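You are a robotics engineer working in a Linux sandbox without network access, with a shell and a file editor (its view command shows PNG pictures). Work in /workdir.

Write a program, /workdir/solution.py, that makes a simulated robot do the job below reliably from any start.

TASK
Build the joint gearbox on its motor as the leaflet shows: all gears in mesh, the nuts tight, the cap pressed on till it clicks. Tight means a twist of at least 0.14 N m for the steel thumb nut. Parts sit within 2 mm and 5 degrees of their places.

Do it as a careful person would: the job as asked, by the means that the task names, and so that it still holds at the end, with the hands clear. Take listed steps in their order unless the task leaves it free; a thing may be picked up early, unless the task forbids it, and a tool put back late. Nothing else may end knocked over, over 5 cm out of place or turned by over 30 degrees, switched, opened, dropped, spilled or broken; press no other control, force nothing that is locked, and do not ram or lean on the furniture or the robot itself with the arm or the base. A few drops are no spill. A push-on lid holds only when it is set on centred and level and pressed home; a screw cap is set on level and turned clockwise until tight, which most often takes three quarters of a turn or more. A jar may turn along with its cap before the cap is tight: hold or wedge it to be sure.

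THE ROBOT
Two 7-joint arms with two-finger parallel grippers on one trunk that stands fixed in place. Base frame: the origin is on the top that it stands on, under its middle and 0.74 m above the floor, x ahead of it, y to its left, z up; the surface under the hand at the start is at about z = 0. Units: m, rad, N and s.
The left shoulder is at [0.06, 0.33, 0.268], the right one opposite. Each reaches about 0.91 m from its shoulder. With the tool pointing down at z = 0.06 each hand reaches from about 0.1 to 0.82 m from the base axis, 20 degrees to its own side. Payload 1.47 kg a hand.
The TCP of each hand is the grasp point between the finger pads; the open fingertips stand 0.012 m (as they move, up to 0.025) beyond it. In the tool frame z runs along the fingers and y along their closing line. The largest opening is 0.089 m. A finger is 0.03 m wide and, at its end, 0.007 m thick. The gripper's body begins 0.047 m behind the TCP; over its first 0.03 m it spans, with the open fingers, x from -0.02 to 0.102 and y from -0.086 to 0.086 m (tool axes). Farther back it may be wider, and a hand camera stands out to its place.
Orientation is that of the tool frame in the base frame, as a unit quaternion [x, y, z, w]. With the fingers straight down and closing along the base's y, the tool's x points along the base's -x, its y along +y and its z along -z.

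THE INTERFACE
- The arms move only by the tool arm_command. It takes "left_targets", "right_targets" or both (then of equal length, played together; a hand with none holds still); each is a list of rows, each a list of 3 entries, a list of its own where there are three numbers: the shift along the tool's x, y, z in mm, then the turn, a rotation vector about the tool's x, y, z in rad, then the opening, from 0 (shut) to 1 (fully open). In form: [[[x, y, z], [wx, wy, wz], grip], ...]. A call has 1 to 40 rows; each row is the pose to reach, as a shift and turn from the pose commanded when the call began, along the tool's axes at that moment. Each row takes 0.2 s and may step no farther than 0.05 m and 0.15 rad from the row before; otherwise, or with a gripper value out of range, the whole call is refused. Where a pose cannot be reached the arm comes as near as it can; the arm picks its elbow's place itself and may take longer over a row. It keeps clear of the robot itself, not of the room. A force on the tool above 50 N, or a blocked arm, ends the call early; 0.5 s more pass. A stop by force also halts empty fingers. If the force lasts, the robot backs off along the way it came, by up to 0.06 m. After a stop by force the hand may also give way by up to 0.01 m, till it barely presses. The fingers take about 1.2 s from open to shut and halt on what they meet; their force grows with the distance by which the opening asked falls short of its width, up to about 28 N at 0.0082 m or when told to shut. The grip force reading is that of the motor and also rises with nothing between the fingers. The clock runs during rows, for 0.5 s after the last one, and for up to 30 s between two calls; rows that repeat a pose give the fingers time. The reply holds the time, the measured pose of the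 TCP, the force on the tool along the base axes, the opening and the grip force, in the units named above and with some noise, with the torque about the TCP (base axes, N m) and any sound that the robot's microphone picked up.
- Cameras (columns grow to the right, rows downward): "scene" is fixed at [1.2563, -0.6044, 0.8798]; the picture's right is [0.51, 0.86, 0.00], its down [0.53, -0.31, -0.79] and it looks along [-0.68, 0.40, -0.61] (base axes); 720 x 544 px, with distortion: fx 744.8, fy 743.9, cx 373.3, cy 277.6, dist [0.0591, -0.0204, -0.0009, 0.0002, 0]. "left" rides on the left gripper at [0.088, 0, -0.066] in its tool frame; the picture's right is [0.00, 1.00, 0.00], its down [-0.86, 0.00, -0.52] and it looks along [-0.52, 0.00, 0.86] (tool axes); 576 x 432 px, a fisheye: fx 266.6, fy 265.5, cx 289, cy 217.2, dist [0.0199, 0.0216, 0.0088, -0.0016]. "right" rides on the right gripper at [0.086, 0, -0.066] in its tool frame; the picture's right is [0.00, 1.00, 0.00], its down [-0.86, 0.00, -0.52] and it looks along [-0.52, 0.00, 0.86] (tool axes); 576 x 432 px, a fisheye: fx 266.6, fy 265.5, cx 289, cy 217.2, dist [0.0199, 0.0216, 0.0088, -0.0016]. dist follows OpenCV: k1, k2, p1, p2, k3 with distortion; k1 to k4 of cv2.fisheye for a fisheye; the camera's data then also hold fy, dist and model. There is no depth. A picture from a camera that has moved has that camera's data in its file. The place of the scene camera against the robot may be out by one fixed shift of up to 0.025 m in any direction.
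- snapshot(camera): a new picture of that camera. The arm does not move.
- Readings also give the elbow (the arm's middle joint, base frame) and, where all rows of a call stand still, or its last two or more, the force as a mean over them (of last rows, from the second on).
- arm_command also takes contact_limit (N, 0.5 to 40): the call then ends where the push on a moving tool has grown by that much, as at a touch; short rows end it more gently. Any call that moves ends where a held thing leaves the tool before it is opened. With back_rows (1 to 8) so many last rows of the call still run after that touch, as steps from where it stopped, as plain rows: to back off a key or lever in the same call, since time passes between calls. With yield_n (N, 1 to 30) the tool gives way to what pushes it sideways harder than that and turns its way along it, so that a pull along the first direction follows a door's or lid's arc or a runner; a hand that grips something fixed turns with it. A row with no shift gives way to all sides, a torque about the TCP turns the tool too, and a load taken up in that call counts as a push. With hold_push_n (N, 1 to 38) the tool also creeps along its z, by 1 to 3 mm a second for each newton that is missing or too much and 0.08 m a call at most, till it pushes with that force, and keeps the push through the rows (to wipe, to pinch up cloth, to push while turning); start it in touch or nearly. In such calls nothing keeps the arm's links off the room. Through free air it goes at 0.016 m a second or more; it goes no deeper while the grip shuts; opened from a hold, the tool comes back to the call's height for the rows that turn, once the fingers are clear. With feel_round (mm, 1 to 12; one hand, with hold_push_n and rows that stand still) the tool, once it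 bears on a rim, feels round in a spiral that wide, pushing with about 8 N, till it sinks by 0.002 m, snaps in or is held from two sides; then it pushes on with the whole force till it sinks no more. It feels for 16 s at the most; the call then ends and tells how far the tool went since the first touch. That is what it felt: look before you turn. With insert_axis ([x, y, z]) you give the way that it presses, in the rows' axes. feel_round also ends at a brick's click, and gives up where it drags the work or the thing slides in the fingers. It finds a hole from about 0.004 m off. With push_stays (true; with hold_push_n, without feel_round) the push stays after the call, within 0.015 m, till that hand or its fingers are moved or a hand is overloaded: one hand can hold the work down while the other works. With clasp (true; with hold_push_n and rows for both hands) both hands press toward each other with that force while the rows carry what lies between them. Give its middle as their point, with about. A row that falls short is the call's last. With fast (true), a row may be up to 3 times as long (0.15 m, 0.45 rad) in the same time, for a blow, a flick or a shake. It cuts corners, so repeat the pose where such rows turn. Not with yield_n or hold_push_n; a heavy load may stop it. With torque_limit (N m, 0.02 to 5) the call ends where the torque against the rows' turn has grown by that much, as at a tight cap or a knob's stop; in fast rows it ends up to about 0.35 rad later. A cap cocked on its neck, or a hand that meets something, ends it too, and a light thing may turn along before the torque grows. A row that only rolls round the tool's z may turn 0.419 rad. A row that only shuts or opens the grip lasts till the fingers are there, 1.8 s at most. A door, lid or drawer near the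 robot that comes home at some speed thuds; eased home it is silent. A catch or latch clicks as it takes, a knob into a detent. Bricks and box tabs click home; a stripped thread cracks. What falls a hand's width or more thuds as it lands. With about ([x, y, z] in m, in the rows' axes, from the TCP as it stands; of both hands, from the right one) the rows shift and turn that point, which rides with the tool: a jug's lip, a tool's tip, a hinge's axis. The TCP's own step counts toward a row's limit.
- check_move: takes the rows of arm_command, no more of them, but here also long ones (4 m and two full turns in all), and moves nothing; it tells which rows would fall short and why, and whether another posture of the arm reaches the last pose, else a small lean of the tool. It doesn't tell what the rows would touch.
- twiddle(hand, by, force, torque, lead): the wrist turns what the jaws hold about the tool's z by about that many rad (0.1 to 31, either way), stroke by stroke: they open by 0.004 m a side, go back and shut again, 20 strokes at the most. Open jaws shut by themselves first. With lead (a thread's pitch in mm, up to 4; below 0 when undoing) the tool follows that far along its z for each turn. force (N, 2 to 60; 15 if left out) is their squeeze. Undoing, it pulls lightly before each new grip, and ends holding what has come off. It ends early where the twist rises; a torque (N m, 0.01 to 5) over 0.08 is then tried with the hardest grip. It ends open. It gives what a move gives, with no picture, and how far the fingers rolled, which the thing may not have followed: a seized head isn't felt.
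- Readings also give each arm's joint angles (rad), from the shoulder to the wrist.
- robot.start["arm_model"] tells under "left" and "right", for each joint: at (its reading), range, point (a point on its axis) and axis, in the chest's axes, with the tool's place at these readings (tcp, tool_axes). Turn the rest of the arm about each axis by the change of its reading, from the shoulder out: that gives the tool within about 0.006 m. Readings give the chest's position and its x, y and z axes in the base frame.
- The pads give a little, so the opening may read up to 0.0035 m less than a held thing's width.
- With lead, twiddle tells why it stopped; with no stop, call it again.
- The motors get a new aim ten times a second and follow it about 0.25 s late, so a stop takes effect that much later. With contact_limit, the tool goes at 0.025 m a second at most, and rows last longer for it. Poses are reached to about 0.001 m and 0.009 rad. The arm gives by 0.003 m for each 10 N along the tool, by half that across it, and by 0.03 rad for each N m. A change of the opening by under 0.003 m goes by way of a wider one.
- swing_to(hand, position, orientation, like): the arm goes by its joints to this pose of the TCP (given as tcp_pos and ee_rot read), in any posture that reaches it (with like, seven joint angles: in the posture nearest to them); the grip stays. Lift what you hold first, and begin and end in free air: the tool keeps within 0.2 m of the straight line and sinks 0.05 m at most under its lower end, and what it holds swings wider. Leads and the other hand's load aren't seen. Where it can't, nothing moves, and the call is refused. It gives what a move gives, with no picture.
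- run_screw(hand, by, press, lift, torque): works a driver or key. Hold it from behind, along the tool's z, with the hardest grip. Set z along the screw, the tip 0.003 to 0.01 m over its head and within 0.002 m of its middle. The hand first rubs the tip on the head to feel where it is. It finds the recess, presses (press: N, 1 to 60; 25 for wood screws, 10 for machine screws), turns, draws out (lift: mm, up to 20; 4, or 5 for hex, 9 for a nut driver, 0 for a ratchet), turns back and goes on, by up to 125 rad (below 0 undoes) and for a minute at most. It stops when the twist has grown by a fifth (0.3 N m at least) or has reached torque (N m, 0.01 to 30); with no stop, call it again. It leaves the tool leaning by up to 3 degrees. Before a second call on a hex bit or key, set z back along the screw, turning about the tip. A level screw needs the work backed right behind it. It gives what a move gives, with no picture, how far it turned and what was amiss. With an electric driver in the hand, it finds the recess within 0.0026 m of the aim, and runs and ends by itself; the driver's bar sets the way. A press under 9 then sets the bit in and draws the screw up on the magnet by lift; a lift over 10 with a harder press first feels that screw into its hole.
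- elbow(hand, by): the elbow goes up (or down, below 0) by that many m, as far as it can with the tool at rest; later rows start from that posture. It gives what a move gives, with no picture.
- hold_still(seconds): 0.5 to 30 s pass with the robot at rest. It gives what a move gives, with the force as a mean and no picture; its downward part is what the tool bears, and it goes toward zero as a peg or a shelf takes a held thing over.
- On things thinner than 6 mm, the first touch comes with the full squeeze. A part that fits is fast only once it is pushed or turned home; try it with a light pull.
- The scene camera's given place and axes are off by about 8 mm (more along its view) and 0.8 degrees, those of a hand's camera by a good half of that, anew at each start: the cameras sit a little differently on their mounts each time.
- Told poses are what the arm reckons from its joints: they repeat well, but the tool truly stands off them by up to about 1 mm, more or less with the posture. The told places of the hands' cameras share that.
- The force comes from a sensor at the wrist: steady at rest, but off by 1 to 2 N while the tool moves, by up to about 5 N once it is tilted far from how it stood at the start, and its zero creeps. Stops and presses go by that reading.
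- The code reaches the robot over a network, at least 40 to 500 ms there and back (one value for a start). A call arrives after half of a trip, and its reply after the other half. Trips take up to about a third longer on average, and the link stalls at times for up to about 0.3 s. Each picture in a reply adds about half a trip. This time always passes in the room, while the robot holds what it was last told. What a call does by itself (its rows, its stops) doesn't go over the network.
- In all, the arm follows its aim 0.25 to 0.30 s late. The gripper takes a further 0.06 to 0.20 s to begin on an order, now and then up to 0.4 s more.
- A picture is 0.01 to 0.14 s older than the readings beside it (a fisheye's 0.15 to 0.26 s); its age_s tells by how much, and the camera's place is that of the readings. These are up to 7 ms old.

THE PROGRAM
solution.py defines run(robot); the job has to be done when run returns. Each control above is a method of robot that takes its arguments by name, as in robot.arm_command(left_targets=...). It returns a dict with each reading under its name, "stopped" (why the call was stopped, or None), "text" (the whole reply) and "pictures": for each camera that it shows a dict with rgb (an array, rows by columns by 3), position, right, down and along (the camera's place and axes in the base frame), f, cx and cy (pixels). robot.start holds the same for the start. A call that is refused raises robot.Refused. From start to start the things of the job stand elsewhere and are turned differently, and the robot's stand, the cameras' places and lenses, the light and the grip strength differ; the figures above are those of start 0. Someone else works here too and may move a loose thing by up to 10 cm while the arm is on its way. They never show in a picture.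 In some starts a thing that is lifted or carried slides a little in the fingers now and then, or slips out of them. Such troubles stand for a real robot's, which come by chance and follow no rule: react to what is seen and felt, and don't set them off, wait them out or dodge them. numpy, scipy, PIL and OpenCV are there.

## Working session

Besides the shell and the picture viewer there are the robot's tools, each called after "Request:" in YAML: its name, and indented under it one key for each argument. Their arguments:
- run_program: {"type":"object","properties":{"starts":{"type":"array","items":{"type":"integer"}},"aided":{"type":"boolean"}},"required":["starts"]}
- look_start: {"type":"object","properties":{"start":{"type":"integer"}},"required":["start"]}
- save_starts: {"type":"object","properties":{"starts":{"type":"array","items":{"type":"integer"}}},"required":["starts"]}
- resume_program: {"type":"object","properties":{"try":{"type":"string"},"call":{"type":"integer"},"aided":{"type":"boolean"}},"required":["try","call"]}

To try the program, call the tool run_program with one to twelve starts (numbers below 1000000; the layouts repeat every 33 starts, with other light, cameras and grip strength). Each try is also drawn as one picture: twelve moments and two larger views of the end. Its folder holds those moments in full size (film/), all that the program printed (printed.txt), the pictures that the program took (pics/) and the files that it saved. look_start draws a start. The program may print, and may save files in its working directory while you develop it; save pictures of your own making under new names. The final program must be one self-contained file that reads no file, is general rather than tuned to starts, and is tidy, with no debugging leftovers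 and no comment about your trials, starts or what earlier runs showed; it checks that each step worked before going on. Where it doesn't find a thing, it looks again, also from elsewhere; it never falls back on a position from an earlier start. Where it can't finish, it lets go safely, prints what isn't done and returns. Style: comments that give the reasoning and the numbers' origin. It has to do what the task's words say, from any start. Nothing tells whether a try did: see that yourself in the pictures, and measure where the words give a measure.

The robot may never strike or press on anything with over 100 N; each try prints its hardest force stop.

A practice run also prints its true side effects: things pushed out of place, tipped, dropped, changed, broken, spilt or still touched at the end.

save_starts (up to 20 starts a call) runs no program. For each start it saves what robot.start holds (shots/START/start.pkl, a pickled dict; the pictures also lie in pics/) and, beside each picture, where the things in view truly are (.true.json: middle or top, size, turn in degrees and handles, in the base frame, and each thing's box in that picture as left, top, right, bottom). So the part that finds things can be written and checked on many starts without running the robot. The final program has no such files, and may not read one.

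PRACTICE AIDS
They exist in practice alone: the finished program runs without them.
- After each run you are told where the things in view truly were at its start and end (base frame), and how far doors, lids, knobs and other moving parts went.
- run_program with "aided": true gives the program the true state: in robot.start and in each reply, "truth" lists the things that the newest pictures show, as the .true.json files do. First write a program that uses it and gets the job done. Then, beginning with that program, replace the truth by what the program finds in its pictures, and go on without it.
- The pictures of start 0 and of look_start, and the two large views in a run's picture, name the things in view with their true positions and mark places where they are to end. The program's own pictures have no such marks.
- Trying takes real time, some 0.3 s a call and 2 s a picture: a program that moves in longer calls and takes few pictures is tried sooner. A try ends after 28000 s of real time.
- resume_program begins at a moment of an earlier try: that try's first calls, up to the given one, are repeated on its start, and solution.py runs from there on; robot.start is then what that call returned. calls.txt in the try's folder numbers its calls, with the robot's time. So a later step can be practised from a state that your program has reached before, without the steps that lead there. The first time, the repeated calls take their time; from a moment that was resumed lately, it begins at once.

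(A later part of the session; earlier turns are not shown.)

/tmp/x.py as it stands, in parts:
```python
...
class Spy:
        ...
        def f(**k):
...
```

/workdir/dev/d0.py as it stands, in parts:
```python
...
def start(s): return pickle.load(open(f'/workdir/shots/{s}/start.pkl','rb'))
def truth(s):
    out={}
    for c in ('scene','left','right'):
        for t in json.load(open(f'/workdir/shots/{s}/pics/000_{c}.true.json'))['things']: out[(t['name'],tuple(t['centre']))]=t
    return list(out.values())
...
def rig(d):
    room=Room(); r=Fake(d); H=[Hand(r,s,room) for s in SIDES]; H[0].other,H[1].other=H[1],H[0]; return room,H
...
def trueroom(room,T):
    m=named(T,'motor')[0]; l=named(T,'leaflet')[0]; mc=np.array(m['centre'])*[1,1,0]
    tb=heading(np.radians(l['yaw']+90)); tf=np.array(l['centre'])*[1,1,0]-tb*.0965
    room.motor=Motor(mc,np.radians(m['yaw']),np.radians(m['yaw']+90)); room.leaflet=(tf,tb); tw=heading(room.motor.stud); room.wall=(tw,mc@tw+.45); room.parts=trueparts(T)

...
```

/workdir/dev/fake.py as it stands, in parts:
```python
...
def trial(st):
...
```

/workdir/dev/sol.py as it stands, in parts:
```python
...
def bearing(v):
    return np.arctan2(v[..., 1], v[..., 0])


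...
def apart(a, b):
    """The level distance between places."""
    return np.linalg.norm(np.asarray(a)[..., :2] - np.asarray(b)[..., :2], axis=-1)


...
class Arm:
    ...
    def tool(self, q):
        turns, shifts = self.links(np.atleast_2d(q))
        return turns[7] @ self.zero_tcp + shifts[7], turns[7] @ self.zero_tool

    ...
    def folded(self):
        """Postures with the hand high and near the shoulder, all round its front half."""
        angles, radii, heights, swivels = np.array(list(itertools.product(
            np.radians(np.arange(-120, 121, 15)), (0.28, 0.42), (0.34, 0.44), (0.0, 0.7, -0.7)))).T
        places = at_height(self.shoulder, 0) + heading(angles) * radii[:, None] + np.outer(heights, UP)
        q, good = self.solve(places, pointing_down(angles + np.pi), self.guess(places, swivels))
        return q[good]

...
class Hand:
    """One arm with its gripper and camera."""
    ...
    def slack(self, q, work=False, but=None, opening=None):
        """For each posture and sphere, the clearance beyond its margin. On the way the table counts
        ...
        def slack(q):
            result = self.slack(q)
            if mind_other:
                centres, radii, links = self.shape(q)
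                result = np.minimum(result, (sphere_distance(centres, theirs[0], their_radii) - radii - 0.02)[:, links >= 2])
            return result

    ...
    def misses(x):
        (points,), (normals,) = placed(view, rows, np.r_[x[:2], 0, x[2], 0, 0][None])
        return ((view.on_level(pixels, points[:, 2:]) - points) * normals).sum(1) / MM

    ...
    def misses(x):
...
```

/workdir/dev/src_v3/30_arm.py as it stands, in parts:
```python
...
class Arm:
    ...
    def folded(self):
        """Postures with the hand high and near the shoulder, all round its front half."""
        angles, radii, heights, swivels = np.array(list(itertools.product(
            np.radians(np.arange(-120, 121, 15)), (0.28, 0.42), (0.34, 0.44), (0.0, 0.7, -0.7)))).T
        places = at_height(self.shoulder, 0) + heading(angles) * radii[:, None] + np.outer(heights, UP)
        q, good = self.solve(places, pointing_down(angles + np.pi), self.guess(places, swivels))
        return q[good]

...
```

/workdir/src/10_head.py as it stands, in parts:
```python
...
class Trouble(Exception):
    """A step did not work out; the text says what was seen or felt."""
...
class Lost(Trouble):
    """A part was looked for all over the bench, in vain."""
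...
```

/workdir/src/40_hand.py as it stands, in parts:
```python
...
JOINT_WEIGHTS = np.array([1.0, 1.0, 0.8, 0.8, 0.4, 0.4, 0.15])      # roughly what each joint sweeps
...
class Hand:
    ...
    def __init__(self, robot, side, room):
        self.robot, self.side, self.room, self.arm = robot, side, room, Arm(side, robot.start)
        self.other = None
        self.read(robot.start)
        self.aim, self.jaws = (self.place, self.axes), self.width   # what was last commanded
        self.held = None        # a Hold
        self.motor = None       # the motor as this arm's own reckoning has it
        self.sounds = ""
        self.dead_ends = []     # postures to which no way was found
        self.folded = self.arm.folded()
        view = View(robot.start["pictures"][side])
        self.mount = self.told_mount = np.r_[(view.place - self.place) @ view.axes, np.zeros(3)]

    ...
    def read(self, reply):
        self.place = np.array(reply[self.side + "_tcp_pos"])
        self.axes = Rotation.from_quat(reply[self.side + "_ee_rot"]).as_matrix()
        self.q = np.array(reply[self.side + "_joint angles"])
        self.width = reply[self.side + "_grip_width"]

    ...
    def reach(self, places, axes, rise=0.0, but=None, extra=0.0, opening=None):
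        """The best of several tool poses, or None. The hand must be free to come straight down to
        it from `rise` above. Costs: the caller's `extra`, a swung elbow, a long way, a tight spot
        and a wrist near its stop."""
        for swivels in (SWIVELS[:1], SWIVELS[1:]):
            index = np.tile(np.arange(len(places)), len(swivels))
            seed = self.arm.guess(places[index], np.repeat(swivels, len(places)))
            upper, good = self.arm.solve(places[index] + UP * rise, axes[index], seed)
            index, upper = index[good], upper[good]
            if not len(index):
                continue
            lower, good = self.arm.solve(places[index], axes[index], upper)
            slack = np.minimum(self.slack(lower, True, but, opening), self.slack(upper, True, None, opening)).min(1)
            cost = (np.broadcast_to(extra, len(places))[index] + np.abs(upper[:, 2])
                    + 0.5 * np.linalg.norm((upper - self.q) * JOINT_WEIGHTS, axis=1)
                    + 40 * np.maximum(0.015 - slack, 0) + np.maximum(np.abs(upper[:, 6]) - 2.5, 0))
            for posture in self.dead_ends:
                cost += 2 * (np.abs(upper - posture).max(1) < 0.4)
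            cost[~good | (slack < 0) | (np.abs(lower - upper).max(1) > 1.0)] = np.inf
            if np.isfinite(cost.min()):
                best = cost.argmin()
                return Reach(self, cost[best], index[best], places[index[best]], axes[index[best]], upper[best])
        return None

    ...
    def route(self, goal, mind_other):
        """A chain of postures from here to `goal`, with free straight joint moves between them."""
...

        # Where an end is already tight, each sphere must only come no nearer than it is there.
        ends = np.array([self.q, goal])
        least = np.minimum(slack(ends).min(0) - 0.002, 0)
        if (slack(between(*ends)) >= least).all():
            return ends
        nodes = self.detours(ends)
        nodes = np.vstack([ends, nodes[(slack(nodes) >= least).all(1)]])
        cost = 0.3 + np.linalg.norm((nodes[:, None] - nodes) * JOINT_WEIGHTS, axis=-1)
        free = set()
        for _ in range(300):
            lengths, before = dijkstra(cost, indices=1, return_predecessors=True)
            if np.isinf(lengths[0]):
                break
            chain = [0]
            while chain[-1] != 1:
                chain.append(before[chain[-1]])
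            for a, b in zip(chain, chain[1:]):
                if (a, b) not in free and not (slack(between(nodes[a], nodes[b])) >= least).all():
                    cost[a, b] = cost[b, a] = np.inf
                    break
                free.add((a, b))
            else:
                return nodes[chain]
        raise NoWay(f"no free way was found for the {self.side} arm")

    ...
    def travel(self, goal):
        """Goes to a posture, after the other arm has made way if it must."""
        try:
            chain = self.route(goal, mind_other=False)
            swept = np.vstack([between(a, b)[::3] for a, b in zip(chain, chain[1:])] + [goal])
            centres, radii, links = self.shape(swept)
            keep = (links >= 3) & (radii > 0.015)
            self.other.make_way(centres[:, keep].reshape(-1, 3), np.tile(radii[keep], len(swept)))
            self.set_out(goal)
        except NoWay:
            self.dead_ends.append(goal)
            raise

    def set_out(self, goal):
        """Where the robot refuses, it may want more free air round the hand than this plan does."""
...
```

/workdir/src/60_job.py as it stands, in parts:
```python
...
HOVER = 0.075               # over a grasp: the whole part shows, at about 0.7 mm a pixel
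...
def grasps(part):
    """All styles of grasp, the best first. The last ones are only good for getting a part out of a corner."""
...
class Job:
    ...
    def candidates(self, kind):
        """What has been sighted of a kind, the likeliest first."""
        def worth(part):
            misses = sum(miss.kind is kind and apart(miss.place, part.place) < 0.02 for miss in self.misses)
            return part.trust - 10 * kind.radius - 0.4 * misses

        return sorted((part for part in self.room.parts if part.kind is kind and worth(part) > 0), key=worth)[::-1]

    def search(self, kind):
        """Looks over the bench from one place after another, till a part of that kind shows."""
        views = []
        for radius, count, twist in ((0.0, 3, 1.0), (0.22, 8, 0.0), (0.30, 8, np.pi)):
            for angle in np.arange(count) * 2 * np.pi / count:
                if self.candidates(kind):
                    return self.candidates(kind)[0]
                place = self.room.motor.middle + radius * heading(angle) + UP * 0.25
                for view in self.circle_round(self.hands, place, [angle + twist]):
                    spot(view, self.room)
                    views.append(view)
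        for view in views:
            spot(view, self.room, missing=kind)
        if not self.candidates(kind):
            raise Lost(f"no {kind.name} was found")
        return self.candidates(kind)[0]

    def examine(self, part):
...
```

View /workdir/shots/18/pics/000_scene.png

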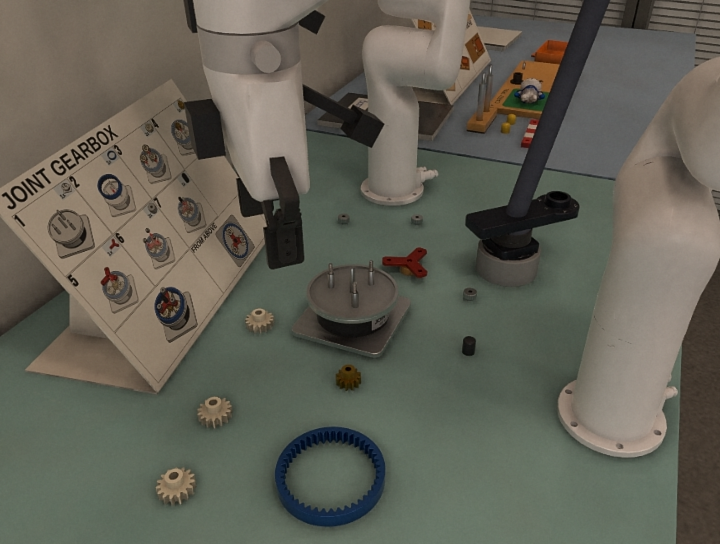

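```bash
cd /workdir/dev; cat > g5.py <<'EOF'
from fake import *
_t=Hand.travel; seen=[]
def tr(h,goal):
    try: return _t(h,goal)
    except NoWay as e:
        import traceback
        print(h.side,'q',h.q.round(2),'goal',goal.round(2),'other',h.other.q.round(2),h.other.place.round(2),[f.name for f in traceback.extract_tb(e.__traceback__)], 'slack goal %.3f'%h.slack(goal).min(), 'here %.3f'%h.slack(h.q).min())
        if not seen: pickle.dump((h.side,h.q,goal,h.other.q),open('/tmp/noway.pkl','wb')); seen.append(1)
        raise
Hand.travel=tr
r=trial(int(sys.argv[1]))
EOF
OMP_NUM_THREADS=1 python g5.py 18 | cut -c1-300
```

```text
right q [-1.83 -0.13  0.    1.57  0.    1.7  -0.  ] goal [1.37 0.24 0.   2.1  0.   0.8  0.04] other [ 0.94 -0.22  0.    2.49 -0.    0.88 -2.21] [0.28 0.03 0.16] ['tr', 'travel', 'route'] slack goal 0.009 here 0.055
right q [-1.83 -0.13  0.    1.57  0.    1.7  -0.  ] goal [1.37 0.24 0.   2.1  0.   0.8  0.57] other [ 0.94 -0.22  0.    2.49 -0.    0.88 -2.21] [0.28 0.03 0.16] ['tr', 'travel', 'route'] slack goal 0.015 here 0.055
right q [-1.83 -0.13  0.    1.57  0.    1.7  -0.  ] goal [1.37 0.24 0.   2.1  0.   0.8  1.09] other [ 0.94 -0.22  0.    2.49 -0.    0.88 -2.21] [0.28 0.03 0.16] ['tr', 'travel', 'route'] slack goal 0.015 here 0.055
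right q [-1.83 -0.13  0.    1.57  0.    1.7  -0.  ] goal [ 1.37  0.24  0.    2.1   0.    0.8  -1.53] other [ 0.94 -0.22  0.    2.49 -0.    0.88 -2.21] [0.28 0.03 0.16] ['tr', 'travel', 'route'] slack goal 0.012 here 0.055
right q [-1.83 -0.13  0.    1.57  0.    1.7  -0.  ] goal [1.37 0.24 0.   2.1  0.   0.8  1.61] other [ 0.94 -0.22  0.    2.49 -0.    0.88 -2.21] [0.28 0.03 0.16] ['tr', 'travel', 'route'] slack goal 0.015 here 0.055
Stopped, as no shaft cap was found. Not fitted: shaft cap.
18 seen 10 built 9 {'swing': 92, 'rows': 1068, 'look': 100} sweep 133 24s llllllllllrrrrl ['1', '1', '2', '1', '1', '1'] rooms ['5.0', '3.4', '1.4', '3.5', '1.3', '1.5', '4.0', '4.0', '3.5']
```

```bash
cd /workdir/dev; cat > g6.py <<'EOF'
from d0 import *
side,q,goal,oq=pickle.load(open('/tmp/noway.pkl','rb'))
d=start(18); room,H=rig(d); trueroom(room,truth(18)); room.doubt=.003; h=H[1]; h.q=q; H[0].q=oq
for sw in (0,.7,-.7):
  F=h.folded[h.folded[:,2]==sw]; P,_=h.arm.tool(F); S=h.slack(F).min(1)
  for r in (.28,.42):
    for z in (.34,.44):
        m=(abs(apart(P,h.arm.shoulder)-r)<.01)&(abs(P[:,2]-z)<.01)
        print(sw,r,z,' '.join('%d:%d'%(np.degrees(bearing(p-h.arm.shoulder)).round(),s*1000) for p,s in zip(P[m],S[m])))
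print(h.arm.limits)
EOF
python g6.py
```

```text
0 0.28 0.34 -120:156 -105:116 -90:49 -75:-9 -60:-46 -45:-58 -30:-46 -15:-9 0:49 15:116 30:164 45:176 60:163 75:91 90:28 105:-10 120:-24
0 0.28 0.44 -120:166 -105:116 -90:49 -75:-9 -60:-46 -45:-58 -30:-46 -15:-9 0:49 15:116 30:176 45:176 60:176 75:117 90:51 105:13 120:-47
0 0.42 0.34 -120:141 -105:46 -90:-49 -75:-130 -60:-181 -45:-198 -30:-181 -15:-130 0:-49 15:42 30:117 45:176 60:148 75:58 90:0 105:-5 120:-84
0 0.42 0.44 -120:141 -105:46 -90:-49 -75:-130 -60:-181 -45:-198 -30:-181 -15:-130 0:-49 15:46 30:141 45:176 60:176 75:103 90:57 105:-1 120:-59
0.7 0.28 0.34 
0.7 0.28 0.44 
0.7 0.42 0.34 
0.7 0.42 0.44 
-0.7 0.28 0.34 
-0.7 0.28 0.44 
-0.7 0.42 0.34 
-0.7 0.42 0.44 
[[-3.054  3.054]
 [-2.025  2.059]
 [-3.054  3.054]
 [-0.052  3.159]
 [-3.054  3.054]
 [-1.658  3.107]
 [-3.054  3.054]]
```

```bash
cd /workdir; python - <<'EOF'
def sub(p,a,b,n=1):
    s=open(p).read(); assert s.count(a)>=1,(p,a); open(p,'w').write(s.replace(a,b))
A,H,J,D='src/30_arm.py','src/40_hand.py','src/60_job.py','src/10_head.py'
sub(A,'''        angles, radii, heights, swivels = np.array(list(itertools.product(
            np.radians(np.arange(-120, 121, 15)), (0.28, 0.42), (0.34, 0.44), (0.0, 0.7, -0.7)))).T
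''','''        spans = [(0.19, 0.46), (0.28, 0.34), (0.28, 0.44), (0.42, 0.34), (0.42, 0.44)]
        angles, radii, heights, swivels = np.array([
            (angle, *span, swivel) for angle in np.radians(np.arange(-120, 121, 15))
            for span in spans for swivel in (0.0, 0.7, -0.7)]).T
''')
sub(H,'''        cost = 0.3 + np.linalg.norm((nodes[:, None] - nodes) * JOINT_WEIGHTS, axis=-1)
        free = set()
        for _ in range(300):
            lengths, before = dijkstra(cost, indices=1, return_predecessors=True)
''','''        spans, free = np.linalg.norm((nodes[:, None] - nodes) * JOINT_WEIGHTS, axis=-1), set()
        for attempt in range(600):      # few long legs if possible; short ones are likelier to be free
            lengths, before = dijkstra(0.3 + spans ** (1 + attempt // 60), indices=1, return_predecessors=True)
''')
sub(H,"cost[a, b] = cost[b, a] = np.inf","spans[a, b] = spans[b, a] = np.inf")
sub(H,'''                cost += 2 * (np.abs(upper - posture).max(1) < 0.4)
''','''                cost[np.abs(upper - posture)[:, :6].max(1) < 0.2] = np.inf
''')
sub(H,'''            self.set_out(goal)
        except NoWay:
            self.dead_ends.append(goal)
            raise
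''','''            self.set_out(goal)
        except NoWay:
            self.dead_ends.append(goal)
            raise
        self.dead_ends, self.other.dead_ends = [], []
''')
sub(H,"self.dead_ends = []     # postures to which no way was found","self.dead_ends = []     # postures to which no way was found from here")
sub(J,'''        if not self.candidates(kind):
            raise Lost(f"no {kind.name} was found")
        return self.candidates(kind)[0]
''','''        if self.candidates(kind):
            return self.candidates(kind)[0]
        if self.misses:
            self.misses.clear()
            raise Trouble(f"no {kind.name} was found that could be taken")
        raise Lost(f"no {kind.name} was found")
''')
EOF
dev/mk.sh; cd dev; cat > g7.py <<'EOF'
from d0 import *
sol.note=lambda *a:None
rng=np.random.default_rng(0)
for st in map(int,sys.argv[1:]):
    d=start(st); room,H=rig(d); trueroom(room,truth(st)); room.doubt=.003; out=[]
    for h in H:
        Q=list(h.folded[h.slack(h.folded).min(1)>0][::9]); G=[]
        for p in room.parts:
            for places,axes,w in grasps(p)[:4]:
                r=h.reach(places,axes,HOVER,p,opening=w+.014)
                if r: G.append(r.posture); break
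        bad=0;n=0;tm=0;ln=0
        for k in range(40):
            a=Q[rng.integers(len(Q))]; b=G[rng.integers(len(G))] if G else a
            if k%2: a=G[rng.integers(len(G))] if G else a
            h.q=a; h.width=h.jaws=.035; t0=time.time(); n+=1
            try: ln=max(ln,len(h.route(b,False)))
            except NoWay: bad+=1; print('   fail',st,h.side,a.round(2),b.round(2),h.slack(a).min().round(3),h.slack(b).min().round(3))
            tm=max(tm,time.time()-t0)
        out.append('%s %d/%d maxlen %d %.1fs'%(h.side,bad,n,ln,tm))
    print(st,*out,flush=True)
EOF
(OMP_NUM_THREADS=1 python g7.py $(seq 0 16) > /tmp/a.txt 2>&1 &  OMP_NUM_THREADS=1 python g7.py $(seq 17 32) > /tmp/b.txt 2>&1; wait); cat /tmp/a.txt /tmp/b.txt | cut -c1-200 | head -70
```

```text
0 left 0/40 maxlen 2 0.0s right 0/40 maxlen 3 0.0s
1 left 0/40 maxlen 9 0.4s right 0/40 maxlen 3 0.1s
2 left 0/40 maxlen 3 0.0s right 0/40 maxlen 3 0.0s
3 left 0/40 maxlen 3 0.1s right 0/40 maxlen 3 0.1s
4 left 0/40 maxlen 3 0.0s right 0/40 maxlen 3 0.0s
5 left 0/40 maxlen 3 0.0s right 0/40 maxlen 3 0.1s
6 left 0/40 maxlen 3 0.1s right 0/40 maxlen 3 0.0s
7 left 0/40 maxlen 3 0.0s right 0/40 maxlen 3 0.2s
8 left 0/40 maxlen 3 0.1s right 0/40 maxlen 3 0.2s
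9 left 0/40 maxlen 3 0.0s right 0/40 maxlen 3 0.0s
10 left 0/40 maxlen 3 0.0s right 0/40 maxlen 3 0.1s
11 left 0/40 maxlen 3 0.1s right 0/40 maxlen 3 0.1s
12 left 0/40 maxlen 3 0.0s right 0/40 maxlen 3 0.0s
13 left 0/40 maxlen 3 0.1s right 0/40 maxlen 3 0.0s
14 left 0/40 maxlen 3 0.0s right 0/40 maxlen 3 0.0s
15 left 0/40 maxlen 3 0.1s right 0/40 maxlen 7 0.3s
16 left 0/40 maxlen 3 0.0s right 0/40 maxlen 3 0.1s
17 left 0/40 maxlen 3 0.0s right 0/40 maxlen 3 0.1s
18 left 0/40 maxlen 3 0.1s right 0/40 maxlen 7 0.3s
19 left 0/40 maxlen 3 0.0s right 0/40 maxlen 3 0.1s
20 left 0/40 maxlen 9 0.3s right 0/40 maxlen 3 0.0s
21 left 0/40 maxlen 3 0.0s right 0/40 maxlen 3 0.0s
22 left 0/40 maxlen 3 0.0s right 0/40 maxlen 3 0.0s
23 left 0/40 maxlen 3 0.1s right 0/40 maxlen 3 0.2s
24 left 0/40 maxlen 3 0.1s right 0/40 maxlen 3 0.0s
25 left 0/40 maxlen 3 0.1s right 0/40 maxlen 4 0.1s
26 left 0/40 maxlen 3 0.1s right 0/40 maxlen 3 0.1s
27 left 0/40 maxlen 3 0.1s right 0/40 maxlen 3 0.0s
28 left 0/40 maxlen 3 0.0s right 0/40 maxlen 3 0.0s
29 left 0/40 maxlen 3 0.0s right 0/40 maxlen 3 0.0s
30 left 0/40 maxlen 3 0.0s right 0/40 maxlen 3 0.1s
31 left 0/40 maxlen 3 0.0s right 0/40 maxlen 2 0.0s
32 left 0/40 maxlen 3 0.0s right 0/40 maxlen 3 0.0s
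```

```bash
cd /workdir; ls; wc -l src/*.py dev/*.py; cat dev/mk.sh dev/inj.sh; ls runs | tail -30
```

```text
dev
pics
runs
shots
solution.py
src
start0
   218 src/10_head.py
   109 src/20_camera.py
   200 src/30_arm.py
   328 src/40_hand.py
   335 src/50_vision.py
   121 src/55_tumbled.py
   706 src/60_job.py
    32 dev/arm0.py
    33 dev/arm1.py
    34 dev/arm2.py
    45 dev/ba.py
    33 dev/base0.py
     5 dev/c1.py
     7 dev/c2.py
    11 dev/c3.py
    28 dev/cases.py
    71 dev/d0.py
    12 dev/f2.py
    17 dev/f3.py
    58 dev/fake.py
    14 dev/g1.py
    12 dev/g2.py
    35 dev/g3.py
     4 dev/g4.py
    11 dev/g5.py
    10 dev/g6.py
    21 dev/g7.py
    31 dev/layouts.py
    73 dev/lib0.py
    39 dev/log.py
    16 dev/m1.py
    14 dev/m2.py
    43 dev/meas.py
    15 dev/mont.py
     9 dev/q1.py
    20 dev/q10.py
    22 dev/q11.py
     6 dev/q12.py
    15 dev/q13.py
    11 dev/q14.py
     6 dev/q15.py
    11 dev/q16.py
     6 dev/q2.py
    16 dev/q3.py
    11 dev/q4.py
    12 dev/q5.py
    19 dev/q6.py
    19 dev/q7.py
    17 dev/q8.py
    14 dev/q9.py
    38 dev/r1.py
    14 dev/r2.py
    17 dev/r3.py
    19 dev/s1.py
  2017 dev/sol.py
    40 dev/t1.py
    32 dev/t2.py
    28 dev/t3.py
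    20 dev/t4.py
    19 dev/t5.py
    26 dev/t5h.py
    23 dev/t6.py
    13 dev/t7.py
     8 dev/t8.py
     5 dev/v1.py
     9 dev/v3.py
    18 dev/v4.py
    23 dev/v5.py
    12 dev/v6.py
    39 dev/x1.py
    68 dev/x2.py
    20 dev/x3.py
    54 dev/xh.py
  5517 total
#!/bin/bash
# mk.sh [extra dev files...]: builds solution.py from the sections
cd /workdir; cat src/[0-9]*.py "$@" > solution.py; cp solution.py dev/sol.py
#!/bin/bash
# inj.sh PLAN SEED
cd /workdir; sed "s/@PLAN@/$1/; s/@SEED@/$2/" dev/x2.py > /tmp/x2.py; dev/mk.sh dev/log.py /tmp/x2.py; python -c "import ast;ast.parse(open('solution.py').read())"
022_start9
023_start10
023_start12
023_start14
023_start15
023_start2
023_start21
023_start24
023_start29
023_start5
023_start6
023_start7
023_start8
024_start0
024_start1
024_start3
024_start9
025_start0
025_start1
025_start3
025_start9
026_start0
026_start10
026_start12
026_start14
026_start2
026_start21
026_start5
026_start7
027_start0
```

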